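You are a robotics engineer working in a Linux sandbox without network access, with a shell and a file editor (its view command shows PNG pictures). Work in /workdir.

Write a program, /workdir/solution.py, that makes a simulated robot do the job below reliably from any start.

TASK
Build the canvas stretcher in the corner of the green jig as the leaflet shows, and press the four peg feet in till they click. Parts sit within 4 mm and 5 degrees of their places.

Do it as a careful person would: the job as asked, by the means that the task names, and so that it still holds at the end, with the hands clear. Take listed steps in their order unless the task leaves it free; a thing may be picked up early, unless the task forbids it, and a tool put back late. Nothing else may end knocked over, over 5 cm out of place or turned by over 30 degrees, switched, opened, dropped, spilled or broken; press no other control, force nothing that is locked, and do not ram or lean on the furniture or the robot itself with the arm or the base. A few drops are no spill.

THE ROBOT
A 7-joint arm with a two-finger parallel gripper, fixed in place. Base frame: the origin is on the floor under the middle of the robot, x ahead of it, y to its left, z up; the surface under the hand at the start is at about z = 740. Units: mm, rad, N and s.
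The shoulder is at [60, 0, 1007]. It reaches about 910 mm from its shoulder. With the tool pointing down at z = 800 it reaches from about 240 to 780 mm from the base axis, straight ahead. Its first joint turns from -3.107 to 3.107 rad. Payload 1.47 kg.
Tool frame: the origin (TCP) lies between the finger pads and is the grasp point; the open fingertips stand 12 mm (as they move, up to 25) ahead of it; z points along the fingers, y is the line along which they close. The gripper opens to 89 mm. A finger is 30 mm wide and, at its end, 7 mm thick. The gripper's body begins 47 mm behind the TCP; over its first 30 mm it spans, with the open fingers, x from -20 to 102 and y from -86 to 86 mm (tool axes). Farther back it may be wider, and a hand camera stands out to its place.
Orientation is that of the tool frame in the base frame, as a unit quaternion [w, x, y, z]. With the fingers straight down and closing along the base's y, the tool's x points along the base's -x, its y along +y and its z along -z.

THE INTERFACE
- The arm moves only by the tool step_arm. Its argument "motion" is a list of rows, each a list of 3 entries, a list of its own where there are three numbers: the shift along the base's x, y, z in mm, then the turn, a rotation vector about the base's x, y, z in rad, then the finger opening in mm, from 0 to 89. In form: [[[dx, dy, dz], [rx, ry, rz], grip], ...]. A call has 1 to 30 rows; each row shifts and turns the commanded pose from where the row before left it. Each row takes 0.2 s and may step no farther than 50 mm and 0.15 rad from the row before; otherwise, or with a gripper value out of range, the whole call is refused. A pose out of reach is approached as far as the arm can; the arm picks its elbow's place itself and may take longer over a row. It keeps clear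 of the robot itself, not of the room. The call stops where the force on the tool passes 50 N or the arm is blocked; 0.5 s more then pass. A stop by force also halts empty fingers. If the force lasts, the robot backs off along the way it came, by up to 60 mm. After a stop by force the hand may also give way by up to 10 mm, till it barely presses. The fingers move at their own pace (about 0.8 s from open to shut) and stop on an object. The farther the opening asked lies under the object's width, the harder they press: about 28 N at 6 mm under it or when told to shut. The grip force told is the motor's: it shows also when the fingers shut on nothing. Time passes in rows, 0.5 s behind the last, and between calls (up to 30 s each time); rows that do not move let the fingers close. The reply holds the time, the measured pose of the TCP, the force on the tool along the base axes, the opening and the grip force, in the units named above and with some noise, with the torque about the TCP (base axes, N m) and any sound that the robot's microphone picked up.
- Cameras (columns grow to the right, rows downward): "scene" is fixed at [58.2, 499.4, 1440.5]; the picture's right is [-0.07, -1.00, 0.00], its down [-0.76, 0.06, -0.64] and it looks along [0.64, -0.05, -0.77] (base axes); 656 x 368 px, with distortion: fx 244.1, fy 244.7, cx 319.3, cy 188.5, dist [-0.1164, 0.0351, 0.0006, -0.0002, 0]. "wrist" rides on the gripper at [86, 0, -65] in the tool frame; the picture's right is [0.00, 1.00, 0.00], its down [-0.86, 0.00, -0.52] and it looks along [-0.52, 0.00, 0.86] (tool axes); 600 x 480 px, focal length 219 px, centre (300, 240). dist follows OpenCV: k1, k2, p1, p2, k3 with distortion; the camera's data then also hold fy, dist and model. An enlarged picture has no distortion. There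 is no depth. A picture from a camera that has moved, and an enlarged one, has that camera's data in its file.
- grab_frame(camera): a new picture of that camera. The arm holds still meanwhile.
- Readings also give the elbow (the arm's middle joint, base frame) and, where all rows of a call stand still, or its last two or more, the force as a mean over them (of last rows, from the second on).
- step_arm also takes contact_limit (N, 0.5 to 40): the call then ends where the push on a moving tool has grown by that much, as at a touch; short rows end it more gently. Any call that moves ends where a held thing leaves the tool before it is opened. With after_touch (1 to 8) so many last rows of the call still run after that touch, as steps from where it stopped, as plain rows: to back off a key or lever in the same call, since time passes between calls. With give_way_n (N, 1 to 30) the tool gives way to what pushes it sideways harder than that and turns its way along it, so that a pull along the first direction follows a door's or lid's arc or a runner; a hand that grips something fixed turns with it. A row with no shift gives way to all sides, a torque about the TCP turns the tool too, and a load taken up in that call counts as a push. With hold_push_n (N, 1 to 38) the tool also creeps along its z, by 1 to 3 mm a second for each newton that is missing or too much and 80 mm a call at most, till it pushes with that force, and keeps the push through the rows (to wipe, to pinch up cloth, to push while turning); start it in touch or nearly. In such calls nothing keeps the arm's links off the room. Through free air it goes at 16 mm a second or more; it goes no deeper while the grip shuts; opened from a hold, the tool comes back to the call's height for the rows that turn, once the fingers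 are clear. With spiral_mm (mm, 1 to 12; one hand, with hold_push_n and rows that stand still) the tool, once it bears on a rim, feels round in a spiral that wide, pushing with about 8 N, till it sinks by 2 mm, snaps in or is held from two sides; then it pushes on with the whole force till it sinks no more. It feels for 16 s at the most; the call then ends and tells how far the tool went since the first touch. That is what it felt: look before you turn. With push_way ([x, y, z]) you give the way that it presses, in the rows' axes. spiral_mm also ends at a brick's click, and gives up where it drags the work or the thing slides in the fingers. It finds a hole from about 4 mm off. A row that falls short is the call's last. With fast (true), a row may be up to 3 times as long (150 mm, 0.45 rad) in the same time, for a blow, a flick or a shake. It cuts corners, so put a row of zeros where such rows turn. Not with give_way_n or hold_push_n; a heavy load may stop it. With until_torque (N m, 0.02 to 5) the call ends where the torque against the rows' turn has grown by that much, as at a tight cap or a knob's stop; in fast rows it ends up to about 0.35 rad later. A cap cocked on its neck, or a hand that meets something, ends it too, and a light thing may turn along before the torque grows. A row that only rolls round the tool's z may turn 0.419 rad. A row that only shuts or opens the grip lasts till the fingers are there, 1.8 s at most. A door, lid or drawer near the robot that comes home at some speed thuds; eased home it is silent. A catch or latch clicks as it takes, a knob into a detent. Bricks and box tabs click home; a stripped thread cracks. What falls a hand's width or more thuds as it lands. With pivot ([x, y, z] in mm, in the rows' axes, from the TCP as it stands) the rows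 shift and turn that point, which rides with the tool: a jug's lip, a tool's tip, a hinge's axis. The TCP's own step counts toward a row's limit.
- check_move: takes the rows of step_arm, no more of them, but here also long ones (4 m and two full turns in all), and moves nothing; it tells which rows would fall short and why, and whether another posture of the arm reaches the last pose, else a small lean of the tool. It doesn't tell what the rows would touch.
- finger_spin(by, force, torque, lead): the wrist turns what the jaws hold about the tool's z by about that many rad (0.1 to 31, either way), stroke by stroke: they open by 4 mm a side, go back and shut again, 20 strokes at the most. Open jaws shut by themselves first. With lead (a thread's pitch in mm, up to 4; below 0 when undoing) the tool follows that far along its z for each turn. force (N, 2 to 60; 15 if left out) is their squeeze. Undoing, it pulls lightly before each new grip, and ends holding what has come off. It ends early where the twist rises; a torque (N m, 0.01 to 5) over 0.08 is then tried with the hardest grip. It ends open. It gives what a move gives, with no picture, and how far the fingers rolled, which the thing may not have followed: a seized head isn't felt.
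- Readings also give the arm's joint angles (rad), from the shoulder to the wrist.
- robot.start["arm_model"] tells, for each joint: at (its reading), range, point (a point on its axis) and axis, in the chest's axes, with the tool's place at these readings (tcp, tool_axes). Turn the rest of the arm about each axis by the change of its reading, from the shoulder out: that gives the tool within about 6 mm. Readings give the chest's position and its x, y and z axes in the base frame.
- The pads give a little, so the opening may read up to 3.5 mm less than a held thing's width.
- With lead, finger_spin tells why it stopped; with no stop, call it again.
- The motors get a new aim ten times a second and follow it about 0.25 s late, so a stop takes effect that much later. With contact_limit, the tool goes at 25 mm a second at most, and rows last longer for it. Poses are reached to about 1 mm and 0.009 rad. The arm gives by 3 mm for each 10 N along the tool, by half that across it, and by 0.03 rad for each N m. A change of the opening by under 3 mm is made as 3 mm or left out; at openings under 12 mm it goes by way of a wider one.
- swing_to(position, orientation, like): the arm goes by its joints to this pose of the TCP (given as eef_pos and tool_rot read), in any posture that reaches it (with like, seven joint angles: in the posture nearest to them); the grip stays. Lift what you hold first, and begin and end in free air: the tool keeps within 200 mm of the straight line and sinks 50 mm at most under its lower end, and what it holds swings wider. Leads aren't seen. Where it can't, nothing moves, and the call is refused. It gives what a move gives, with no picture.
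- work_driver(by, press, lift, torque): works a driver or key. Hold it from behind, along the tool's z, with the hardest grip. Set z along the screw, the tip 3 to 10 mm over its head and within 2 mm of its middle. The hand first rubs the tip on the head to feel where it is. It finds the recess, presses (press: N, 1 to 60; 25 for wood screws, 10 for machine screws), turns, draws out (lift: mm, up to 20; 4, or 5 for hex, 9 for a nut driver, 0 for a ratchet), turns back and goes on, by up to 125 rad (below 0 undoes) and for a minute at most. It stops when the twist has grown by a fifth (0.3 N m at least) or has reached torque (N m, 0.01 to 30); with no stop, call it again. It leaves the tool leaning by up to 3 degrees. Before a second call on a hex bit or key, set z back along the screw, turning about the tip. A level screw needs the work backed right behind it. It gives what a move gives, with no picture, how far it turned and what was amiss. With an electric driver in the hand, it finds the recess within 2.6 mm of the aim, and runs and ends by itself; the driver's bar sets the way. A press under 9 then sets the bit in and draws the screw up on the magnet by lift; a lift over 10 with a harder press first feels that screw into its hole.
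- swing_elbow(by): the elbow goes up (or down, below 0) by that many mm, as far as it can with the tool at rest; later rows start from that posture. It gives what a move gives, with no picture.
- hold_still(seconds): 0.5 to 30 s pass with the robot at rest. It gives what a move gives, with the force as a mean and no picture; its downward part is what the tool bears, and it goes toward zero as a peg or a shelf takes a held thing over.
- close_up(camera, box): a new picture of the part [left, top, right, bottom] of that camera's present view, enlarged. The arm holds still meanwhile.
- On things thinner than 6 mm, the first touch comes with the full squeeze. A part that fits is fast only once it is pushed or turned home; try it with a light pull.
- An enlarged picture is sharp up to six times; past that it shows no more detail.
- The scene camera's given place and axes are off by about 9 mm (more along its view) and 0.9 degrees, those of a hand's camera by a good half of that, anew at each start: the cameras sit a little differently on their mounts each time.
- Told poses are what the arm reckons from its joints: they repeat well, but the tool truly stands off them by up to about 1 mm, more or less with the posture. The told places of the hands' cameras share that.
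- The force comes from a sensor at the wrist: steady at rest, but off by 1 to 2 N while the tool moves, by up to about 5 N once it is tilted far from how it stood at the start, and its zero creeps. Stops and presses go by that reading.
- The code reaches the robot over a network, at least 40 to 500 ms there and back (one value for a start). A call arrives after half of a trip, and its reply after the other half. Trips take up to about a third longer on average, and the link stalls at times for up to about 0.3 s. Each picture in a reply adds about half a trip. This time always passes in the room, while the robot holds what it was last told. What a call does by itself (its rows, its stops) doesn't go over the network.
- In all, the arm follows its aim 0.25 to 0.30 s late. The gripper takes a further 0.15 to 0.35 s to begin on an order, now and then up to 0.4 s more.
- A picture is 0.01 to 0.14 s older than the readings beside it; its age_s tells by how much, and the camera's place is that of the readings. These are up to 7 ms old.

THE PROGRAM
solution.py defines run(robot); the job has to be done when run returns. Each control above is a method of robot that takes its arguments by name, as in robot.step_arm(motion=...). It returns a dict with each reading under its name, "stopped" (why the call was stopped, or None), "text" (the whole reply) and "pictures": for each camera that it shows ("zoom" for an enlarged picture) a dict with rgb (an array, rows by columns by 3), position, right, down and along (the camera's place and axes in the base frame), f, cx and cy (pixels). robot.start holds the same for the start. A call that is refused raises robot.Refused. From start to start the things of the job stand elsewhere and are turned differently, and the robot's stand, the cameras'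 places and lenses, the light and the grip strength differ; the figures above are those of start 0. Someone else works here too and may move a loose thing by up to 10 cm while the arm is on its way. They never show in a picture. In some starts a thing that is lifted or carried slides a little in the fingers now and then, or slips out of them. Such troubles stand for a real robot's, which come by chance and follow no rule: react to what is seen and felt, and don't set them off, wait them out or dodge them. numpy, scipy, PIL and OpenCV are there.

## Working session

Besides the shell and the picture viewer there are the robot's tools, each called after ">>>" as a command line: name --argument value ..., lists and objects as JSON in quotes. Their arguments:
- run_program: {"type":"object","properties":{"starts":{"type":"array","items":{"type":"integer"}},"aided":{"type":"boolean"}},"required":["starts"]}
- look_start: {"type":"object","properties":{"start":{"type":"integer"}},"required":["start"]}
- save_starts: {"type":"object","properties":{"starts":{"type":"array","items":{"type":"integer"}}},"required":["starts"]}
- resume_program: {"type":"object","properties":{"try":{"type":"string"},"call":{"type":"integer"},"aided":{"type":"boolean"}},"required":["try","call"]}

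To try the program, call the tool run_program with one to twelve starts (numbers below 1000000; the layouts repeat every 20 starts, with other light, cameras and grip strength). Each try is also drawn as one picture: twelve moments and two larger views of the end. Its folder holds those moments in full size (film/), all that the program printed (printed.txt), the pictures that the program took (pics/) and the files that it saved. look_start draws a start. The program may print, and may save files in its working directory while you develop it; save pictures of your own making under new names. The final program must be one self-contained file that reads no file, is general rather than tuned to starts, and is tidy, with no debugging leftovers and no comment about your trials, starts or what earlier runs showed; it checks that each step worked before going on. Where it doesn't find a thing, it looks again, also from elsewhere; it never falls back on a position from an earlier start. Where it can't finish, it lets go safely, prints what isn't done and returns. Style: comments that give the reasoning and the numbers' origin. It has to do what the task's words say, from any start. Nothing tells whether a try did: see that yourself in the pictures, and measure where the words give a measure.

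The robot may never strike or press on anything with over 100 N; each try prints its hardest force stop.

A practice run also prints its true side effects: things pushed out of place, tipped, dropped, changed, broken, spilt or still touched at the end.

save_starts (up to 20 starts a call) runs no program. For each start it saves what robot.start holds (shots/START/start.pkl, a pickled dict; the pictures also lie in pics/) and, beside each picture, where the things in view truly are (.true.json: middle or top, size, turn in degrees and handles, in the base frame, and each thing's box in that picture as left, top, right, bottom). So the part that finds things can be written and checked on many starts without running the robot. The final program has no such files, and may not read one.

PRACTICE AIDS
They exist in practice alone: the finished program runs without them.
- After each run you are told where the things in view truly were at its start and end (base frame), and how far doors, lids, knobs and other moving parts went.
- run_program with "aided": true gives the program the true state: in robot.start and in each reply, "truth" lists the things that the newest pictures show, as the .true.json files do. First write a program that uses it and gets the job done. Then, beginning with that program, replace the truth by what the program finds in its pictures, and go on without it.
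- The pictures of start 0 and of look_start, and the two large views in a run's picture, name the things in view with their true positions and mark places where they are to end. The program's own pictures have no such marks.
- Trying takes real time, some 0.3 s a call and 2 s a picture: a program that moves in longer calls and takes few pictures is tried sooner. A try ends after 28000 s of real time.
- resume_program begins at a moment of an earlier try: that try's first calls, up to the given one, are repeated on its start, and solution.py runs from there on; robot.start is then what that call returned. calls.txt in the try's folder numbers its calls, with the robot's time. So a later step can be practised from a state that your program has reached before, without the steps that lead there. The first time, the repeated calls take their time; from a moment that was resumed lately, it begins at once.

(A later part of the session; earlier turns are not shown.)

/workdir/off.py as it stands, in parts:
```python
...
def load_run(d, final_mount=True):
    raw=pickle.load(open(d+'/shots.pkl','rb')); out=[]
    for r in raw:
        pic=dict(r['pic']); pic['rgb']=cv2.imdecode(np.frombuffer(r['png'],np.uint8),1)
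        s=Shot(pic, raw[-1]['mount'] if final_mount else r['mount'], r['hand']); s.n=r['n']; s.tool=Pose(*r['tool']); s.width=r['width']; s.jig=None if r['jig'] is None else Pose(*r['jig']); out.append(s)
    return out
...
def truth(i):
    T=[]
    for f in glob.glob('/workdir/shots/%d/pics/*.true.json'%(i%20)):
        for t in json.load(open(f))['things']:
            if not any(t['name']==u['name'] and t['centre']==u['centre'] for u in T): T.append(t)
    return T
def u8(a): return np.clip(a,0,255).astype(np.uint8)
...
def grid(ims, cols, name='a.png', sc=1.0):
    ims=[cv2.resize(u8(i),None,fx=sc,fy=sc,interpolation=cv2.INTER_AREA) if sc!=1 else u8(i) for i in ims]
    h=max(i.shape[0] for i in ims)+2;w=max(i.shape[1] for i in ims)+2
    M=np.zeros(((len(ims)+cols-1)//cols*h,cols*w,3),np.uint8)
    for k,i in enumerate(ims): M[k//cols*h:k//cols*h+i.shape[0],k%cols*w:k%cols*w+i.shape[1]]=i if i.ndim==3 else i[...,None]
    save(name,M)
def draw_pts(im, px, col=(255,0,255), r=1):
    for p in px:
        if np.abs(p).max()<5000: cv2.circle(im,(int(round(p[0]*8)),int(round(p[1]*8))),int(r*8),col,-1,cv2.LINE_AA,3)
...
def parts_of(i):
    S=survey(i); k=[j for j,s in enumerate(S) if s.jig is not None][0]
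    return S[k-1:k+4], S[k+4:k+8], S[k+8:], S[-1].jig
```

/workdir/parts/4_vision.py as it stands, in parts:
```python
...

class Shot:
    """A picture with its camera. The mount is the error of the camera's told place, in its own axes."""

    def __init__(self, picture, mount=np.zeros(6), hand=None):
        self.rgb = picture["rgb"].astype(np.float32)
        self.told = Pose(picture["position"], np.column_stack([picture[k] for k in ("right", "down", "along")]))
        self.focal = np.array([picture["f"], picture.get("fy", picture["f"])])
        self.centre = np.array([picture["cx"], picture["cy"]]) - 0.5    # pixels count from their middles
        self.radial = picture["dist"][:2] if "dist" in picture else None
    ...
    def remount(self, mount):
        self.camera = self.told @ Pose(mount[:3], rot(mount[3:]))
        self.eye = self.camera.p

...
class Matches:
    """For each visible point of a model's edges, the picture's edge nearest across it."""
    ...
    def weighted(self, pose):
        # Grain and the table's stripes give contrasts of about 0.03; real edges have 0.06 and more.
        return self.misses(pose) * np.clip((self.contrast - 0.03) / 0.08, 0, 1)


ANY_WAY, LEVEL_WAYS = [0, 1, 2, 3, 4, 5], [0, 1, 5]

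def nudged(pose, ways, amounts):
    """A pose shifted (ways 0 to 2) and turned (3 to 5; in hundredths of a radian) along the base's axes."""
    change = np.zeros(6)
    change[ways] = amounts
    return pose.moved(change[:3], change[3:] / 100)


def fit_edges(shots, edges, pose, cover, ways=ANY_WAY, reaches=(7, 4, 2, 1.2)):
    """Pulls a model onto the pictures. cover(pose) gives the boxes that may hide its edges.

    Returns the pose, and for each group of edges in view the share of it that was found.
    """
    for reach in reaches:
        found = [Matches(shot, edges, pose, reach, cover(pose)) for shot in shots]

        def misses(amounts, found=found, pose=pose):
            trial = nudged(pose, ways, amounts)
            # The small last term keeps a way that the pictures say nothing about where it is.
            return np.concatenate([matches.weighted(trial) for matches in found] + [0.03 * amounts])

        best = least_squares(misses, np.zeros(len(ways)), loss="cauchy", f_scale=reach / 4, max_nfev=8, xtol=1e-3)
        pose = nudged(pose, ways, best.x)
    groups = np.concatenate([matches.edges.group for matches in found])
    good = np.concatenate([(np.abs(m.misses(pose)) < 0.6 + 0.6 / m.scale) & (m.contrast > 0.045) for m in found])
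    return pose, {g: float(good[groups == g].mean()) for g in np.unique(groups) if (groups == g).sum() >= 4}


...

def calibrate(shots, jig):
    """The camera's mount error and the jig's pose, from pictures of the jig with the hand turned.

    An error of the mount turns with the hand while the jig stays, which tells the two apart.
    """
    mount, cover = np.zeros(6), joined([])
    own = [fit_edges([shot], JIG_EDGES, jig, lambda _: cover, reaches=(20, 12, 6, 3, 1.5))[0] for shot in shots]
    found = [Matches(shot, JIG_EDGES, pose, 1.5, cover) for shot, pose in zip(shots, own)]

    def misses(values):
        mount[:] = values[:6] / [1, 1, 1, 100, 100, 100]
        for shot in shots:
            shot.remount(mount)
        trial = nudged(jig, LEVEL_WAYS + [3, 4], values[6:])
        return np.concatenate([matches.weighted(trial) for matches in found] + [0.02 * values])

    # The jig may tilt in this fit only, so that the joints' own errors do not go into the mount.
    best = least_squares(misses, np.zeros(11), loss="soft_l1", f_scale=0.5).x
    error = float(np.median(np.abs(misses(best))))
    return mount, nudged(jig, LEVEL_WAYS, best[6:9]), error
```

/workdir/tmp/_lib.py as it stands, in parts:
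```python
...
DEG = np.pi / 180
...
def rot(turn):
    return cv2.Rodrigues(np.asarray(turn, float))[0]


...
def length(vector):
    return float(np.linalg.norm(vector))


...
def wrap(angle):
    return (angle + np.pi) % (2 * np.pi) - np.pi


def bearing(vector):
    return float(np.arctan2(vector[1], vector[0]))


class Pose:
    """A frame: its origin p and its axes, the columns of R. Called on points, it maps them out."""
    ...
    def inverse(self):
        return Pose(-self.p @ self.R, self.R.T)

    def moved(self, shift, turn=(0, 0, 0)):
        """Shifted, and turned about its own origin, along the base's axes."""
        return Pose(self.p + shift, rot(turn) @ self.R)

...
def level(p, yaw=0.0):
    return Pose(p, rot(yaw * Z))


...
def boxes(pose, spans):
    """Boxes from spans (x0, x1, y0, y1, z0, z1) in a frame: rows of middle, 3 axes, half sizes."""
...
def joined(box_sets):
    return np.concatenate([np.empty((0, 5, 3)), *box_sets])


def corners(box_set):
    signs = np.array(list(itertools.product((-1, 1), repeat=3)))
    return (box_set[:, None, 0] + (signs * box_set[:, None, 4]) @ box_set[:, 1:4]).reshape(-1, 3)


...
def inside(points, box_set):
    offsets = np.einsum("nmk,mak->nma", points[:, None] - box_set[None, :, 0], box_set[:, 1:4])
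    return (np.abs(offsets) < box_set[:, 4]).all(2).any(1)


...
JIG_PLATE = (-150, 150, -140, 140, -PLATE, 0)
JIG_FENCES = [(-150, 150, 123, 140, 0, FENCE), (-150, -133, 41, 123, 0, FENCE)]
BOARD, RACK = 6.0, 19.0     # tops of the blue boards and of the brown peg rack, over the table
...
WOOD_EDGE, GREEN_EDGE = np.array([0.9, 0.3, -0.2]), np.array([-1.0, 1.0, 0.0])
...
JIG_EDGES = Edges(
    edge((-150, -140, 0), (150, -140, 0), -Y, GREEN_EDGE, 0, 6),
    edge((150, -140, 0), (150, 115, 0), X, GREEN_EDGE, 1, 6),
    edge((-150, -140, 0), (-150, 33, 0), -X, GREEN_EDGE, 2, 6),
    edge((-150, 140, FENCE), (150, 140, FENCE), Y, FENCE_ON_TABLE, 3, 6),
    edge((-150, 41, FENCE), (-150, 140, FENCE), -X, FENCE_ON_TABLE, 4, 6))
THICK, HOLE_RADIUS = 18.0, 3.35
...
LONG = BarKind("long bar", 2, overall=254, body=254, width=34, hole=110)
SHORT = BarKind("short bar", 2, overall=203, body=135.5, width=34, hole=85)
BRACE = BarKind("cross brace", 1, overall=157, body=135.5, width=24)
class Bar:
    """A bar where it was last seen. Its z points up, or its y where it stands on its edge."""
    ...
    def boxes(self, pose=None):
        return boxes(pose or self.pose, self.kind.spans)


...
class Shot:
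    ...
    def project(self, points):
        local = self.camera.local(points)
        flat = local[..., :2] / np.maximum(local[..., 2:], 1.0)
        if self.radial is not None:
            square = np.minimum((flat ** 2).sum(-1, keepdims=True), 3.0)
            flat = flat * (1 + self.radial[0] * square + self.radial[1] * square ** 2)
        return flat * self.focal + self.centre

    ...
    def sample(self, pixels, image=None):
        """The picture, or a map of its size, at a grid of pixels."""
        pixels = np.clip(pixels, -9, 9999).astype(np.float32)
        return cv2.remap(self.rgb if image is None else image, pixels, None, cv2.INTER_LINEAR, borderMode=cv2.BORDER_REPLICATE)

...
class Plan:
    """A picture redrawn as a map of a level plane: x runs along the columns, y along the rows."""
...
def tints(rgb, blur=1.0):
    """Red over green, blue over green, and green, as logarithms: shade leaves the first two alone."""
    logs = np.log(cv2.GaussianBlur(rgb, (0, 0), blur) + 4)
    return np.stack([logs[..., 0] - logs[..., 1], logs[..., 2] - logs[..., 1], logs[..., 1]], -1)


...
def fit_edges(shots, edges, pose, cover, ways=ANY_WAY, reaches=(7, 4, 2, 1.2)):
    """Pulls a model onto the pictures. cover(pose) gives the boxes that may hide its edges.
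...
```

```bash
cd /workdir && python3 - <<'E'
s=open('parts/4_vision.py').read()
i=s.index('def calibrate(')
s=s[:i]+'''def calibrate(shots, jig, mount, reaches):
    """The camera's mount error and the jig's pose, from pictures of the jig taken all round.

    An error of the mount goes with the hand while the jig stays, which tells the two apart.
    """
    for reach in reaches:
        for shot in shots:
            shot.remount(mount)
        found = [Matches(shot, JIG_EDGES, jig, reach, joined([])) for shot in shots]

        def misses(values, found=found, jig=jig):
            for shot in shots:
                shot.remount(values[:6])
            trial = nudged(jig, LEVEL_WAYS, values[6:])
            return np.concatenate([matches.weighted(trial) for matches in found] + [0.02 * values])

        best = least_squares(misses, np.r_[mount, 0, 0, 0], loss="soft_l1", f_scale=reach / 6, max_nfev=10).x
        error = float(np.median(np.abs(misses(best))))
        mount, jig = best[:6], nudged(jig, LEVEL_WAYS, best[6:])
    return mount, jig, error


'''
s=s.replace("self.camera = self.told @ Pose(mount[:3], rot(mount[3:]))","self.camera = self.told @ nudged(Pose([0, 0, 0]), ANY_WAY, mount)")
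a=s.index('ANY_WAY, LEVEL_WAYS ='); b=s.index('def fit_edges')
blk=s[a:b]; s=s[:a]+s[b:]
s=s.replace('class Shot:',blk+'class Shot:')
open('parts/4_vision.py','w').write(s)
s=open('off.py').read()
s=s.replace("s=Shot(pic, raw[-1]['mount'] if final_mount else r['mount'], r['hand'])","s=Shot(pic, (raw[-1]['mount'] if final_mount else r['mount'])*([1,1,1,100,100,100] if int(d.split('/')[-1][:3])<=10 else 1), r['hand'])")
open('off.py','w').write(s)
E
cat > tmp/t1.py <<'E'
from off import *
TJ={0:(421,364),1:(350,435),2:(385,400),3:(279,435),4:(385,329),5:(455,-40),6:(421,364),7:(455,-90),8:(421,364),9:(405,10),10:(456,400),11:(405,10),12:(385,329),13:(385,400),14:(455,-40),15:(421,435),16:(315,400),17:(455,60),18:(385,400),19:(455,-40)}
for i in range(20):
    S,_,_,jig=parts_of(i)
    old=S[-1].told.inverse()@S[-1].camera
    m,j,e=calibrate(S,S[1].jig,np.zeros(6),(24,16,10,6,3,1.5))
    print(i,(jig.p[:2]-TJ[i]).round(1),(j.p[:2]-TJ[i]).round(1),round(j.p[2],1),round(bearing(j.x)/DEG,2),(m[:3]-old.p).round(1),round(e,2))
E
time ./py tmp/t1.py
```

```text
0 [-0.7  0.5] [-0.7  0.5] 760.2 -45.11 [ 0.1 -0.  -0. ] 0.15
1 [0.6 0.8] [0.5 0.6] 760.2 -45.12 [0.2 0.4 0. ] 0.2
2 [ 0.8 -1.8] [ 0.8 -1.8] 758.6 -45.12 [ 0.  -0.1 -0. ] 0.28
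3 [-0.7 -1.7] [-0.7 -1.7] 759.5 -44.98 [ 0.  -0.1 -0. ] 0.21
4 [-0.6 -2.9] [-0.6 -3. ] 759.9 -45.0 [-0.1  0.1 -0. ] 0.39
5 [-1.8 -0. ] [-1.8 -0.1] 758.4 -89.81 [ 0.  -0.2 -0.1] 0.28
6 [ 0.5 -0.4] [ 0.6 -0.3] 760.2 -45.14 [ 0.2  0.1 -0. ] 0.24
7 [0.4 0.9] [0.4 0.9] 759.9 -90.18 [ 0.1 -0.  -0. ] 0.15
8 [-0.7  0.2] [-0.7  0.2] 759.7 -45.18 [ 0.3  0.1 -0. ] 0.21
9 [-0.9  0.5] [-0.9  0.6] 759.8 -90.16 [-0.  -0.1 -0.1] 0.23
10 [ 0.4 -0.5] [ 0.4 -0.5] 760.3 -45.15 [ 0.   0.1 -0. ] 0.2
11 [-0.3  0.1] [-0.3  0.1] 759.4 -89.97 [-0.1 -0.1 -0.1] 0.25
12 [ 0.1 -0.5] [ 0.1 -0.2] 759.3 -45.04 [-0.1 -1.4 -0.1] 0.3
13 [-0.3 -1.4] [-0.3 -1.4] 759.7 -45.05 [ 0.1 -0.1 -0.1] 0.17
14 [ 0.5 -0.6] [ 0.5 -0.6] 760.0 -90.17 [ 0.1  0.1 -0. ] 0.2
15 [-0.2 -1.6] [-0.2 -1.6] 759.8 -45.13 [ 0.1 -0.1 -0.1] 0.2
16 [-0.8 -1.4] [-0.7 -1.5] 759.7 -45.06 [ 0.1 -0.1 -0.1] 0.18
17 [-0.3  0.4] [-0.3  0.3] 760.4 -90.09 [ 0.1 -0.1 -0.1] 0.21
18 [ 0.9 -0.1] [ 0.9 -0.1] 760.9 -45.24 [0.2 0.1 0. ] 0.27
19 [-0.1  1.7] [-0.1  1.7] 760.0 -90.16 [ 0. -0. -0.] 0.15
real	0m6.167s
user	0m6.225s
sys	0m0.132s
```

```bash
cd /workdir && cat > parts/4_wood.py <<'E'
# ----- bars

def bar_guesses(shot, frame, span, kinds, on_edge=False):
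    """Places where a bright strip has a bar's size, by trying every place and heading on a map."""
    cell = 2.0
    plan = Plan(shot, frame, span, cell)
    tint = tints(plan.rgb, 0.7)
    bright = cv2.GaussianBlur(np.log(np.maximum(plan.rgb @ WOOD_EDGE, 0) + 25).astype(np.float32), (0, 0), 0.6)
    layers = np.dstack([bright, plan.seen, is_wood(tint) | ~plan.seen]).astype(np.float32)
    side = int(length(bright.shape))
    found = {kind: [] for kind in kinds}
    for angle in np.arange(0, 180, 2.5):
        turn = cv2.getRotationMatrix2D((bright.shape[1] / 2, bright.shape[0] / 2), angle, 1)
        turn[:, 2] += (side - np.array(bright.shape[::-1])) / 2
        turned, seen, wood = cv2.split(cv2.warpAffine(layers, turn, (side, side)))
        seen = cv2.erode(seen, np.ones((3, 3), np.uint8)) > 0.99
        rise = [(np.roll(turned, -1, axis) - np.roll(turned, 1, axis)) * seen for axis in (0, 1)]
        for kind in kinds:
            half, body = round(kind.half / cell), round(kind.half_body / cell)
            across = round((THICK if on_edge else kind.width) / 2 / cell)
            # The slack lets a bar lie a little higher, lower or rolled, which changes its size on the map.
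            sides = [np.roll(cv2.dilate(cv2.blur((way * rise[0]).clip(-0.05, 0.15), (2 * body + 1, 1)), np.ones((3, 1))), way * across, 0)
                     for way in (-1, 1)]
            ends = [np.roll(cv2.dilate(cv2.blur((way * rise[1]).clip(-0.05, 0.15), (1, 2 * across - 3)), np.ones((1, 5))), way * half, 1)
                    for way in (-1, 1)]
            score = sum(sides) + np.minimum(*sides) + 0.6 * (sum(ends) + np.minimum(*ends))
            score *= cv2.blur(wood, (2 * body + 1, across)) ** 3
            rows, columns = np.nonzero((score > 0.12) & (score == cv2.dilate(score, np.ones((9, 15)))))
            cells = np.column_stack([columns, rows, np.ones(len(rows))]) @ cv2.invertAffineTransform(turn).T
            found[kind] += [(value, level(place, bearing(frame.x) + angle * DEG))
                            for value, place in zip(score[rows, columns], plan.place(cells))]
    return found


def is_wood(tint):
    """Pale wood, be it a bar's or the table's, under any of the lights."""
    red, blue = tint[..., 0], tint[..., 1]
    return (red > -0.02) & (red < 0.45) & (blue < -0.05) & (blue > -0.8) & (tint[..., 2] > np.log(45))
E
cat > tmp/t3.py <<'E'
from off import *
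import time
for i in map(int,sys.argv[1:]):
    _,S,_,jig=parts_of(i); T=truth(i)
    for t in T:
        kind={'long bar':LONG,'short bar':SHORT,'cross brace':BRACE}.get(t['name'])
        if not kind: continue
        side=1 if kind is SHORT else -1
        out=[]
        for s in (S[:2] if side>0 else S[2:]):
            if not hasattr(s,'g'):
                t0=time.time(); s.g=bar_guesses(s,jig@Pose([0,0,1]),(130,620,-260,260) if side>0 else (-620,-130,-260,260),[LONG,SHORT,BRACE]); dt=time.time()-t0
            g=sorted(s.g[kind],key=lambda x:-x[0]); keep=[]
            for v,p in g:
                if all(length(p.p-q.p)>15 for _,q in keep): keep.append((v,p))
                if len(keep)>30: break
            r=[k for k,(v,p) in enumerate(keep) if length((p.p-t['centre'])[:2])<9 and abs(np.sin(bearing(p.x)-t['yaw']*DEG))<0.08]
            px=s.project(np.array([t['centre']])+[0,0,9]); c=s.sample(px[None],tints(s.rgb,3))[0,0]
            out.append('%s %s'%((r[0],round(float(keep[r[0]][0]),2)) if r else None,c.round(2)))
        print(i,t['name'],t['tilt'],*out)
print(dt)
E
./py tmp/t3.py $(seq 0 19)
```

```text
0 long bar 0 (0, 0.72) [ 0.12 -0.25  5.02] (0, 0.72) [ 0.11 -0.24  5.09]
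0 long bar 0 (1, 0.46) [ 0.12 -0.25  5.04] (1, 0.71) [ 0.12 -0.23  5.13]
0 cross brace 0 (0, 0.72) [ 0.15 -0.31  4.9 ] (0, 0.72) [ 0.14 -0.29  5.  ]
0 short bar 0 (0, 0.72) [ 0.15 -0.32  5.02] (0, 0.72) [ 0.15 -0.3   5.11]
0 short bar 0 (1, 0.72) [ 0.13 -0.25  5.1 ] (4, 0.51) [ 0.14 -0.3   5.  ]
1 long bar 0 (1, 0.71) [ 0.25 -0.37  5.3 ] (0, 0.72) [ 0.27 -0.38  5.28]
1 long bar 0 (0, 0.71) [ 0.24 -0.39  5.31] (1, 0.56) [ 0.22 -0.36  5.33]
1 cross brace 0 (0, 0.72) [ 0.33 -0.47  5.16] (0, 0.72) [ 0.32 -0.44  5.18]
1 short bar 0 (1, 0.72) [ 0.11 -0.44  5.45] (1, 0.69) [ 0.27 -0.42  5.28]
1 short bar 0 (0, 0.72) [ 0.03 -0.37  5.52] (0, 0.72) [ 0.24 -0.38  5.31]
2 long bar 0 (0, 0.69) [ 0.1  -0.27  5.09] (0, 0.7) [ 0.1  -0.28  5.14]
2 long bar 0 (1, 0.63) [ 0.1  -0.27  5.16] (1, 0.62) [ 0.09 -0.25  5.21]
2 cross brace 0 (0, 0.64) [ 0.13 -0.33  4.98] (0, 0.67) [ 0.13 -0.33  5.06]
2 short bar 0 (1, 0.72) [ 0.13 -0.34  5.12] (1, 0.67) [ 0.12 -0.29  5.21]
2 short bar 0 (0, 0.72) [ 0.1  -0.28  5.19] (0, 0.72) [ 0.1  -0.26  5.27]
3 long bar 0 (1, 0.72) [ 0.11 -0.25  5.34] (0, 0.72) [ 0.1  -0.24  5.27]
3 long bar 0 (0, 0.72) [ 0.11 -0.26  5.38] (1, 0.49) [ 0.1  -0.23  5.32]
3 cross brace 0 (0, 0.72) [ 0.14 -0.32  5.22] (0, 0.72) [ 0.13 -0.27  5.2 ]
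3 short bar 0 (1, 0.71) [ 0.14 -0.3   5.34] (1, 0.7) [ 0.13 -0.28  5.18]
3 short bar 0 (0, 0.72) [ 0.11 -0.25  5.43] (0, 0.72) [ 0.11 -0.24  5.2 ]
4 long bar 0 (0, 0.71) [ 0.11 -0.28  5.21] (0, 0.72) [ 0.11 -0.28  5.13]
4 long bar 0 (1, 0.6) [ 0.11 -0.28  5.26] (1, 0.46) [ 0.1  -0.27  5.2 ]
4 cross brace 0 (0, 0.72) [ 0.14 -0.35  5.09] (0, 0.72) [ 0.13 -0.32  5.07]
4 short bar 0 (1, 0.72) [ 0.14 -0.35  5.16] (1, 0.71) [ 0.13 -0.31  5.14]
4 short bar 0 (0, 0.72) [ 0.11 -0.29  5.25] (0, 0.72) [ 0.11 -0.27  5.16]
5 long bar 0 (0, 0.66) [ 0.11 -0.23  5.03] (0, 0.71) [ 0.1  -0.24  5.08]
5 long bar 0 (1, 0.49) [ 0.11 -0.25  5.08] (1, 0.57) [ 0.09 -0.23  5.14]
5 cross brace 0 (0, 0.72) [ 0.14 -0.3   4.93] (0, 0.72) [ 0.14 -0.27  5.01]
5 short bar 0 (0, 0.72) [ 0.14 -0.3   5.04] (0, 0.71) [ 0.13 -0.26  5.07]
5 short bar 0 (2, 0.62) [ 0.1  -0.25  5.11] (1, 0.65) [ 0.11 -0.25  5.15]
6 long bar 0 (0, 0.72) [ 0.07 -0.22  5.19] (0, 0.72) [ 0.06 -0.21  5.28]
6 long bar 0 (1, 0.47) [ 0.06 -0.21  5.3 ] (1, 0.66) [ 0.05 -0.19  5.37]
6 cross brace 0 (0, 0.72) [ 0.1  -0.28  5.07] (0, 0.72) [ 0.09 -0.24  5.19]
6 short bar 0 (0, 0.72) [ 0.1  -0.28  5.19] (0, 0.72) [ 0.09 -0.24  5.12]
6 short bar 0 (1, 0.67) [ 0.08 -0.23  5.25] (1, 0.7) [ 0.07 -0.22  5.11]
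7 long bar 0 (0, 0.72) [ 0.15 -0.26  5.15] (0, 0.72) [ 0.15 -0.26  5.18]
7 long bar 0 (1, 0.56) [ 0.16 -0.28  5.15] (1, 0.71) [ 0.15 -0.25  5.24]
7 cross brace 0 (0, 0.68) [ 0.19 -0.32  4.99] (0, 0.67) [ 0.19 -0.34  5.05]
7 short bar 0 (1, 0.72) [ 0.19 -0.33  5.1 ] (1, 0.72) [ 0.18 -0.3   5.18]
7 short bar 0 (0, 0.72) [ 0.17 -0.28  5.18] (0, 0.72) [ 0.16 -0.26  5.23]
8 long bar 15 (0, 0.62) [ 0.13 -0.32  4.92] (0, 0.66) [ 0.12 -0.3   5.05]
8 long bar 0 (1, 0.48) [ 0.12 -0.29  5.21] (1, 0.64) [ 0.1  -0.25  5.29]
8 cross brace 0 (0, 0.72) [ 0.16 -0.36  4.96] (0, 0.72) [ 0.14 -0.29  5.12]
8 short bar 0 (1, 0.72) [ 0.16 -0.36  5.07] (1, 0.71) [ 0.13 -0.29  5.18]
8 short bar 0 (0, 0.72) [ 0.13 -0.31  5.07] (0, 0.72) [ 0.11 -0.26  5.21]
9 long bar 2 (1, 0.5) [ 0.1  -0.23  5.2 ] (0, 0.53) [ 0.11 -0.24  5.21]
9 long bar 0 (0, 0.72) [ 0.11 -0.25  5.24] (1, 0.52) [ 0.1  -0.22  5.29]
9 cross brace 0 (0, 0.72) [ 0.14 -0.31  5.07] (0, 0.72) [ 0.13 -0.27  5.16]
9 short bar 0 (1, 0.72) [ 0.14 -0.3   5.19] (1, 0.72) [ 0.13 -0.26  5.21]
9 short bar 0 (0, 0.72) [ 0.11 -0.25  5.26] (0, 0.72) [ 0.11 -0.23  5.24]
10 long bar 0 (0, 0.72) [ 0.14 -0.29  5.09] (0, 0.72) [ 0.14 -0.3   5.07]
10 long bar 0 (1, 0.61) [ 0.15 -0.3   5.11] (1, 0.64) [ 0.14 -0.27  5.12]
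10 cross brace 0 (0, 0.72) [ 0.18 -0.38  4.94] (0, 0.72) [ 0.17 -0.34  4.98]
10 short bar 0 (1, 0.72) [ 0.18 -0.38  5.01] (1, 0.72) [ 0.17 -0.33  5.09]
10 short bar 0 (0, 0.72) [ 0.15 -0.31  5.06] (0, 0.72) [ 0.15 -0.3   5.14]
11 long bar 0 (0, 0.72) [ 0.13 -0.27  5.08] (0, 0.72) [ 0.13 -0.26  5.  ]
11 long bar 0 (1, 0.72) [ 0.14 -0.29  5.06] (1, 0.65) [ 0.13 -0.25  5.02]
11 cross brace 0 (0, 0.67) [ 0.17 -0.35  4.93] (0, 0.68) [ 0.17 -0.37  4.83]
11 short bar 0 (0, 0.71) [ 0.16 -0.32  5.05] (0, 0.67) [ 0.15 -0.29  5.05]
11 short bar 18 (1, 0.64) [ 0.15 -0.31  5.04] (2, 0.55) [ 0.14 -0.27  5.05]
12 long bar 3 (0, 0.66) [ 0.18 -0.32  5.15] (0, 0.71) [ 0.18 -0.32  5.28]
12 long bar 0 (1, 0.63) [ 0.18 -0.32  5.25] (1, 0.62) [ 0.14 -0.28  5.41]
12 cross brace 0 (0, 0.72) [ 0.22 -0.39  5.07] (0, 0.72) [ 0.2  -0.33  5.27]
12 short bar 0 (2, 0.67) [ 0.21 -0.37  5.24] (1, 0.65) [ 0.21 -0.37  5.16]
12 short bar 0 (0, 0.72) [ 0.17 -0.31  5.32] (0, 0.72) [ 0.18 -0.28  5.24]
13 long bar 2 (1, 0.5) [ 0.09 -0.19  5.37] (0, 0.71) [ 0.09 -0.21  5.29]
13 long bar 0 (0, 0.62) [ 0.1  -0.22  5.4 ] (1, 0.59) [ 0.09 -0.21  5.33]
13 cross brace 0 (0, 0.7) [ 0.13 -0.26  5.24] (0, 0.7) [ 0.13 -0.26  5.21]
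13 short bar 0 (1, 0.72) [ 0.13 -0.27  5.27] (1, 0.69) [ 0.12 -0.25  5.27]
13 short bar 0 (0, 0.72) [ 0.1  -0.22  5.34] (0, 0.72) [ 0.09 -0.21  5.34]
14 long bar 0 (0, 0.72) [ 0.15 -0.27  5.17] (0, 0.72) [ 0.15 -0.28  5.07]
14 long bar 0 (1, 0.64) [ 0.15 -0.28  5.18] (1, 0.61) [ 0.15 -0.26  5.11]
14 cross brace 0 (0, 0.72) [ 0.18 -0.34  5.04] (0, 0.72) [ 0.18 -0.32  4.98]
14 short bar 0 (1, 0.7) [ 0.18 -0.34  4.99] (1, 0.69) [ 0.18 -0.34  4.94]
14 short bar 0 (0, 0.72) [ 0.16 -0.3   5.06] (0, 0.72) [ 0.15 -0.28  5.02]
15 long bar 0 (0, 0.72) [ 0.06 -0.19  5.35] (0, 0.72) [ 0.07 -0.2   5.25]
15 long bar 0 (1, 0.49) [ 0.08 -0.21  5.33] (1, 0.69) [ 0.08 -0.21  5.23]
15 cross brace 0 (0, 0.72) [ 0.11 -0.24  5.23] (0, 0.72) [ 0.1  -0.23  5.15]
15 short bar 15 (3, 0.54) [ 0.1  -0.23  5.23] (2, 0.52) [ 0.1  -0.26  5.29]
15 short bar 0 (0, 0.72) [ 0.09 -0.22  5.29] (0, 0.72) [ 0.07 -0.2   5.37]
16 long bar 0 (0, 0.72) [ 0.13 -0.24  5.19] (0, 0.72) [ 0.13 -0.25  5.29]
16 long bar 0 (1, 0.72) [ 0.14 -0.26  5.18] (1, 0.6) [ 0.13 -0.23  5.32]
16 cross brace 0 (0, 0.72) [ 0.17 -0.32  5.05] (0, 0.72) [ 0.16 -0.29  5.19]
16 short bar 0 (0, 0.72) [ 0.17 -0.31  5.19] (0, 0.7) [ 0.17 -0.31  5.1 ]
16 short bar 0 (1, 0.69) [ 0.14 -0.26  5.26] (2, 0.54) [ 0.14 -0.26  5.17]
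17 long bar 0 (0, 0.71) [ 0.12 -0.32  5.44] (0, 0.72) [ 0.08 -0.33  5.48]
17 long bar 0 (1, 0.62) [ 0.1  -0.35  5.46] (3, 0.42) [ 0.03 -0.3   5.52]
17 cross brace 0 (0, 0.72) [ 0.19 -0.41  5.29] (0, 0.72) [ 0.17 -0.38  5.37]
17 short bar 0 (1, 0.72) [ 0.17 -0.41  5.39] (1, 0.7) [ 0.17 -0.35  5.38]
17 short bar 0 (0, 0.72) [ 0.09 -0.35  5.47] (0, 0.72) [ 0.13 -0.33  5.42]
18 long bar 0 (0, 0.72) [ 0.11 -0.3   5.12] (0, 0.72) [ 0.11 -0.3   5.07]
18 long bar 0 (1, 0.65) [ 0.12 -0.31  5.15] (1, 0.62) [ 0.11 -0.29  5.13]
18 cross brace 0 (0, 0.72) [ 0.15 -0.37  5.  ] (0, 0.72) [ 0.14 -0.35  4.99]
18 short bar 0 (1, 0.72) [ 0.14 -0.38  5.11] (1, 0.69) [ 0.14 -0.35  5.06]
18 short bar 0 (0, 0.72) [ 0.12 -0.32  5.19] (0, 0.72) [ 0.12 -0.31  5.13]
19 long bar 0 (0, 0.71) [ 0.16 -0.3   5.06] (0, 0.72) [ 0.15 -0.29  5.08]
19 long bar 0 (1, 0.63) [ 0.16 -0.31  5.08] (2, 0.41) [ 0.17 -0.3   5.11]
19 cross brace 0 (0, 0.72) [ 0.19 -0.37  4.93] (0, 0.72) [ 0.19 -0.36  4.98]
19 short bar 0 (1, 0.72) [ 0.19 -0.36  5.06] (1, 0.72) [ 0.19 -0.35  4.98]
19 short bar 0 (0, 0.72) [ 0.17 -0.3   5.14] (0, 0.72) [ 0.17 -0.32  4.97]
0.8872194290161133
```

```bash
cd /workdir && cat >> parts/4_wood.py <<'E'


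def fit_bar(shots, bar, others, ways=ANY_WAY, reaches=(7, 4, 2, 1.2)):
    """A bar's pose pulled onto the pictures, and a mark from 0 to 1 for how well it fits."""
    pose, shares = fit_edges(shots, bar.edges, bar.pose, lambda pose: joined([bar.boxes(pose), others]), ways, reaches)
    if not (0 in shares and 1 in shares and (2 in shares or 3 in shares)):
        return pose, 0.0
    return pose, float(np.mean(list(shares.values())) + min(shares[0], shares[1])) / 2


def find_bars(shots, frame, span, kind, others, on_edge=False):
    """The bars of a kind within a span of the table's frame, each with its mark, the best first."""
    height = kind.width if on_edge else THICK
    top = frame.moved((height + BOARD / 2) * Z)     # between lying on the table and on a board
    guesses = sorted((guess for shot in shots for guess in bar_guesses(shot, top, span, [kind], on_edge)[kind]),
                     key=lambda guess: -guess[0])
    tried, found = [], []
    for _, pose in guesses:
        pose = pose.moved(-height / 2 * Z, on_edge * np.pi / 2 * pose.x)
        if len(tried) < 8 and all(length(pose.p - other.p) > 12 for other in tried) and not inside(pose.p[None], others)[0]:
            tried.append(pose)
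            pose, mark = fit_bar(shots, Bar(kind, pose, on_edge), others)
            found.append((mark, Bar(kind, pose, on_edge)))
    return sorted(found, key=lambda entry: -entry[0])
E
sed -i 's/(red > -0.02) & (red < 0.45)/(red > -0.1) \& (red < 0.5)/' parts/4_wood.py
cat > tmp/t3.py <<'E'
from off import *
import time
for i in map(int,sys.argv[1:]):
    _,S,_,jig=parts_of(i); T=truth(i); table=jig@Pose([0,0,-20])
    for kind in (LONG,BRACE,SHORT):
        side=1 if kind is SHORT else -1
        t0=time.time()
        F=find_bars(S[:2] if side>0 else S[2:],table,(130,620,-260,260) if side>0 else (-620,-130,-260,260),kind,boxes(jig,[JIG_PLATE]+JIG_FENCES))
        out=[];bad=[]
        for m,b in F:
            t=[t for t in T if t['name']==kind.name and length((b.pose.p-t['centre'])[:2])<9]
            tilt=np.arccos(b.pose.z[2])/DEG
            if t: out.append('%.2f %s t%.0f/%d y%.1f;'%(m,(b.pose.p-t[0]['centre']).round(0).astype(int),tilt,t[0]['tilt'],wrap(2*(bearing(b.pose.x)-t[0]['yaw']*DEG))/2/DEG))
            elif len(bad)<2: bad.append('%.2f(z%.0f t%.0f)'%(m,b.pose.p[2],tilt))
        print(i,kind.name[:5],*out,'| BAD',*bad)
print(time.time()-t0)
E
./py tmp/t3.py $(seq 0 19)
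```

```text
0 long  0.93 [0 0 1] t0/0 y0.2; 0.89 [0 1 1] t2/0 y0.2; | BAD 0.60(z757 t2) 0.57(z756 t2)
0 cross 0.85 [0 0 1] t3/0 y0.2; | BAD 0.47(z749 t21) 0.42(z754 t26)
0 short 1.00 [-1  0  0] t1/0 y-0.1; 1.00 [-1  1  0] t3/0 y-0.1; | BAD 0.71(z754 t6) 0.61(z754 t5)
1 long  0.96 [2 0 2] t2/0 y-0.3; 0.95 [1 1 2] t1/0 y-0.3; | BAD 0.67(z757 t2) 0.67(z756 t2)
1 cross 0.90 [1 1 2] t5/0 y-0.2; 0.90 [1 1 2] t5/0 y-0.2; | BAD 0.19(z758 t5) 0.17(z758 t11)
1 short 1.00 [1 1 0] t1/0 y-0.1; 0.78 [1 0 1] t2/0 y-0.1; | BAD 0.54(z753 t5) 0.53(z753 t5)
2 long  0.98 [ 2 -2  0] t0/0 y-0.4; 0.96 [ 2 -2 -1] t1/0 y-0.6; | BAD 0.69(z754 t1) 0.66(z749 t0)
2 cross 0.98 [ 2 -1  0] t3/0 y-0.3; | BAD 0.84(z755 t3) 0.17(z761 t30)
2 short 1.00 [ 0  0 -1] t1/0 y-0.1; 0.97 [1 0 0] t3/0 y-0.1; | BAD 0.70(z753 t5) 0.67(z753 t4)
3 long  0.99 [ 0 -1  1] t0/0 y0.1; 0.93 [ 0 -1  1] t1/0 y0.1; | BAD 0.69(z756 t1) 0.61(z756 t1)
3 cross 0.99 [ 0 -1  1] t2/0 y0.1; 0.99 [ 0 -1  1] t2/0 y0.1; | BAD 0.57(z764 t16) 0.25(z757 t3)
3 short 0.99 [-1 -2  1] t1/0 y-0.0; 0.99 [-2 -1  1] t0/0 y0.4; | BAD 0.66(z754 t5) 0.63(z753 t5)
4 long  0.97 [ 0 -2  1] t1/0 y0.2; 0.93 [ 0 -3  1] t0/0 y0.3; | BAD 0.66(z756 t1) 0.64(z756 t0)
4 cross 1.00 [ 0 -2  2] t3/0 y0.5; 1.00 [ 0 -2  2] t3/0 y0.5; | BAD 0.55(z742 t7) 0.50(z748 t32)
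4 short 0.97 [-2 -2  0] t0/0 y-0.1; 0.97 [-1 -2  2] t1/0 y0.0; | BAD 0.65(z755 t5) 0.64(z755 t5)
5 long  0.93 [-1 -1 -1] t1/0 y-0.2; 0.70 [-2 -1  0] t1/0 y0.4; | BAD 0.53(z754 t1) 0.45(z755 t1)
5 cross 0.77 [-2 -1  0] t4/0 y-0.1; | BAD 0.55(z761 t17) 0.32(z756 t35)
5 short 0.99 [-1  1 -1] t1/0 y0.1; 0.98 [0 0 1] t0/0 y-0.2; | BAD 0.58(z754 t5) 0.57(z753 t6)
6 long  0.92 [ 2 -2 -1] t2/0 y-0.2; 0.79 [ 0 -1  0] t2/0 y-0.4; | BAD 0.64(z754 t2) 0.53(z755 t1)
6 cross 0.84 [ 1 -2 -1] t3/0 y-0.4; | BAD 0.70(z754 t3) 0.53(z763 t17)
6 short 0.99 [0 0 0] t1/0 y-0.3; 0.99 [0 0 0] t1/0 y-0.1; | BAD 0.64(z753 t5) 0.62(z753 t5)
7 long  1.00 [0 1 1] t1/0 y0.2; 1.00 [-1  0  0] t0/0 y0.2; | BAD 0.69(z756 t1) 0.68(z755 t1)
7 cross 0.98 [0 1 0] t1/0 y-0.6; | BAD 0.59(z755 t1) 0.19(z754 t3)
7 short 1.00 [0 1 0] t1/0 y-0.2; 1.00 [1 1 0] t0/0 y-0.2; | BAD 0.68(z753 t4) 0.64(z753 t5)
8 long  0.93 [-1 -1  1] t2/0 y-0.4; 0.62 [0 1 0] t14/15 y-0.1; | BAD 0.63(z755 t2) 0.53(z756 t2)
8 cross 0.60 [-1 -1  1] t5/0 y-0.1; | BAD 0.56(z756 t5) 0.55(z772 t29)
8 short 0.91 [-1  1 -1] t2/0 y-0.1; 0.69 [-1  1  0] t4/0 y-0.1; | BAD 0.62(z753 t5) 0.60(z753 t6)
9 long  1.00 [-1  1  1] t0/0 y-0.1; 1.00 [0 1 2] t2/2 y-0.6; | BAD 0.67(z756 t0) 0.59(z756 t2)
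9 cross 0.99 [-1  1  1] t0/0 y-0.1; | BAD 0.81(z756 t0) 0.59(z765 t15)
9 short 0.97 [-1  1  0] t1/0 y-0.1; 0.92 [-1  1  0] t0/0 y-0.2; | BAD 0.66(z753 t5) 0.65(z753 t5)
10 long  1.00 [1 0 2] t0/0 y0.1; 0.98 [1 0 2] t0/0 y0.1; | BAD 0.69(z757 t0) 0.67(z757 t1)
10 cross 0.97 [1 0 2] t2/0 y0.1; | BAD 0.18(z764 t31) 0.18(z755 t1)
10 short 1.00 [0 1 1] t2/0 y-0.1; 1.00 [0 1 0] t1/0 y-0.1; | BAD 0.70(z754 t4) 0.67(z754 t5)
11 long  0.94 [0 0 1] t1/0 y-0.3; 0.93 [0 0 1] t1/0 y-0.0; | BAD 0.63(z756 t2) 0.61(z756 t1)
11 cross 1.00 [0 0 0] t0/0 y-0.3; | BAD 0.27(z748 t21) 0.25(z755 t1)
11 short 1.00 [0 1 0] t1/0 y-0.2; 0.99 [-1  0  0] t17/18 y0.5; | BAD 0.59(z753 t5) 0.56(z752 t17)
12 long  0.98 [1 0 1] t3/3 y0.2; 0.96 [0 0 0] t0/0 y0.4; | BAD 0.68(z755 t0) 0.67(z755 t0)
12 cross 0.87 [1 0 1] t3/0 y0.4; | BAD 0.25(z749 t25) 0.22(z765 t35)
12 short 0.97 [-1  1 -1] t2/0 y-0.1; 0.78 [ 0  0 -1] t4/0 y-0.0; | BAD 0.63(z752 t4) 0.52(z753 t8)
13 long  1.00 [-1 -1  1] t2/2 y-0.1; 1.00 [-1 -1  1] t0/0 y-0.3; | BAD 0.66(z756 t1) 0.56(z756 t2)
13 cross 0.97 [ 0 -1  1] t2/0 y-0.1; | BAD 0.84(z756 t2) 0.60(z763 t16)
13 short 1.00 [0 0 1] t1/0 y0.0; 1.00 [-1  0  0] t0/0 y-0.0; | BAD 0.71(z754 t5) 0.67(z754 t5)
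14 long  1.00 [ 0 -1  2] t0/0 y-0.1; 0.94 [ 1 -1  2] t0/0 y-0.1; | BAD 0.70(z757 t0) 0.63(z757 t0)
14 cross 1.00 [ 0 -1  2] t2/0 y-0.1; | BAD 0.81(z757 t2) 0.22(z749 t40)
14 short 1.00 [1 0 0] t1/0 y-0.4; 0.92 [1 0 0] t2/0 y-0.1; | BAD 0.67(z753 t4) 0.63(z753 t5)
15 long  0.98 [ 0 -2  2] t0/0 y0.4; 0.90 [ 0 -1  1] t1/0 y-0.3; | BAD 0.68(z757 t0) 0.64(z757 t0)
15 cross 0.95 [ 0 -2  2] t1/0 y-0.1; | BAD 0.53(z763 t16) 0.50(z771 t26)
15 short 0.99 [0 0 1] t2/0 y-0.2; 0.56 [0 0 1] t31/15 y0.1; | BAD 0.66(z754 t5) 0.65(z754 t5)
16 long  1.00 [ 0 -1  0] t0/0 y-0.4; 1.00 [ 0 -1  0] t1/0 y-0.3; | BAD 0.68(z755 t1) 0.68(z755 t1)
16 cross 1.00 [ 0 -1  0] t0/0 y-0.3; 1.00 [ 0 -1  0] t0/0 y-0.3; | BAD 0.24(z758 t16) 0.19(z756 t4)
16 short 1.00 [-1 -1 -1] t1/0 y-0.4; 0.99 [-2 -1 -1] t0/0 y0.2; | BAD 0.68(z753 t5) 0.61(z753 t5)
17 long  0.97 [ 1 -1  2] t1/0 y0.2; 0.94 [ 0 -1  2] t2/0 y-0.3; | BAD 0.67(z757 t1) 0.66(z757 t1)
17 cross 0.99 [ 0 -1  2] t2/0 y0.2; | BAD 0.25(z758 t3) 0.25(z762 t21)
17 short 0.98 [1 1 1] t1/0 y-0.1; 0.77 [1 1 2] t4/0 y-0.0; 0.77 [1 1 2] t4/0 y-0.0; | BAD 0.61(z754 t4) 0.58(z754 t5)
18 long  0.97 [0 0 2] t1/0 y-0.1; 0.89 [0 0 3] t1/0 y-0.2; | BAD 0.67(z757 t1) 0.58(z757 t1)
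18 cross 0.91 [1 1 2] t4/0 y-0.2; | BAD 0.25(z752 t24) 0.19(z760 t12)
18 short 1.00 [0 2 1] t1/0 y-0.2; 0.89 [1 2 2] t3/0 y-0.2; | BAD 0.69(z754 t5) 0.68(z755 t5)
19 long  0.96 [0 1 1] t1/0 y-0.3; 0.95 [0 2 1] t1/0 y-0.4; | BAD 0.64(z755 t1) 0.62(z757 t2)
19 cross 1.00 [0 1 1] t3/0 y-0.4; 1.00 [0 1 1] t3/0 y-0.4; | BAD 0.62(z735 t13) 0.58(z733 t12)
19 short 0.99 [0 1 0] t3/0 y-0.2; 0.99 [0 1 0] t1/0 y-0.1; | BAD 0.68(z752 t4) 0.65(z752 t4)
1.892336368560791
```

```bash
cd /workdir && cat >> off.py <<'E'
def show_fit(s, bar, others=None, k=3, reach=1.2, maxw=620, maxh=480):
    others=joined([]) if others is None else others
    m=Matches(s,bar.edges,bar.pose,reach,joined([bar.boxes(),others]))
    px=s.project(corners(bar.boxes())); lo=np.floor(px.min(0)-8).clip(0,[590,470]).astype(int); hi=np.ceil(px.max(0)+8).clip(10,[600,480]).astype(int)
    k=min(maxw/(hi-lo)[0],maxh/(hi-lo)[1])
    im=cv2.resize(u8(s.rgb)[lo[1]:hi[1],lo[0]:hi[0]],None,fx=k,fy=k,interpolation=cv2.INTER_CUBIC)
    good=(np.abs(m.misses(bar.pose))<0.6+0.6/m.scale)&(m.contrast>0.045)
    f=lambda p:(p-lo+.5)*k-.5
    draw_pts(im,f(s.project(bar.pose(m.edges.points))),(0,0,255),1); draw_pts(im,f(m.pixels[good]),(0,255,0),1); draw_pts(im,f(m.pixels[~good]),(255,0,0),1)
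    return im
E
cat > tmp/t4.py <<'E'
from off import *
ims=[]
for i,kind,n in ((8,BRACE,0),(8,SHORT,1),(15,SHORT,1)):
    _,S,_,jig=parts_of(i); T=[t for t in truth(i) if t['name']==kind.name]; table=jig@Pose([0,0,-20])
    side=1 if kind is SHORT else -1; S=S[:2] if side>0 else S[2:]
    F=find_bars(S,table,(130,620,-260,260) if side>0 else (-620,-130,-260,260),kind,boxes(jig,[JIG_PLATE]+JIG_FENCES))
    F=[b for m,b in F if any(length((b.pose.p-t['centre'])[:2])<9 for t in T)]
    ims+=[show_fit(s,F[n],maxw=600,maxh=340) for s in S]
grid(ims,2)
E
./py tmp/t4.py
```

```text
(no output)
```

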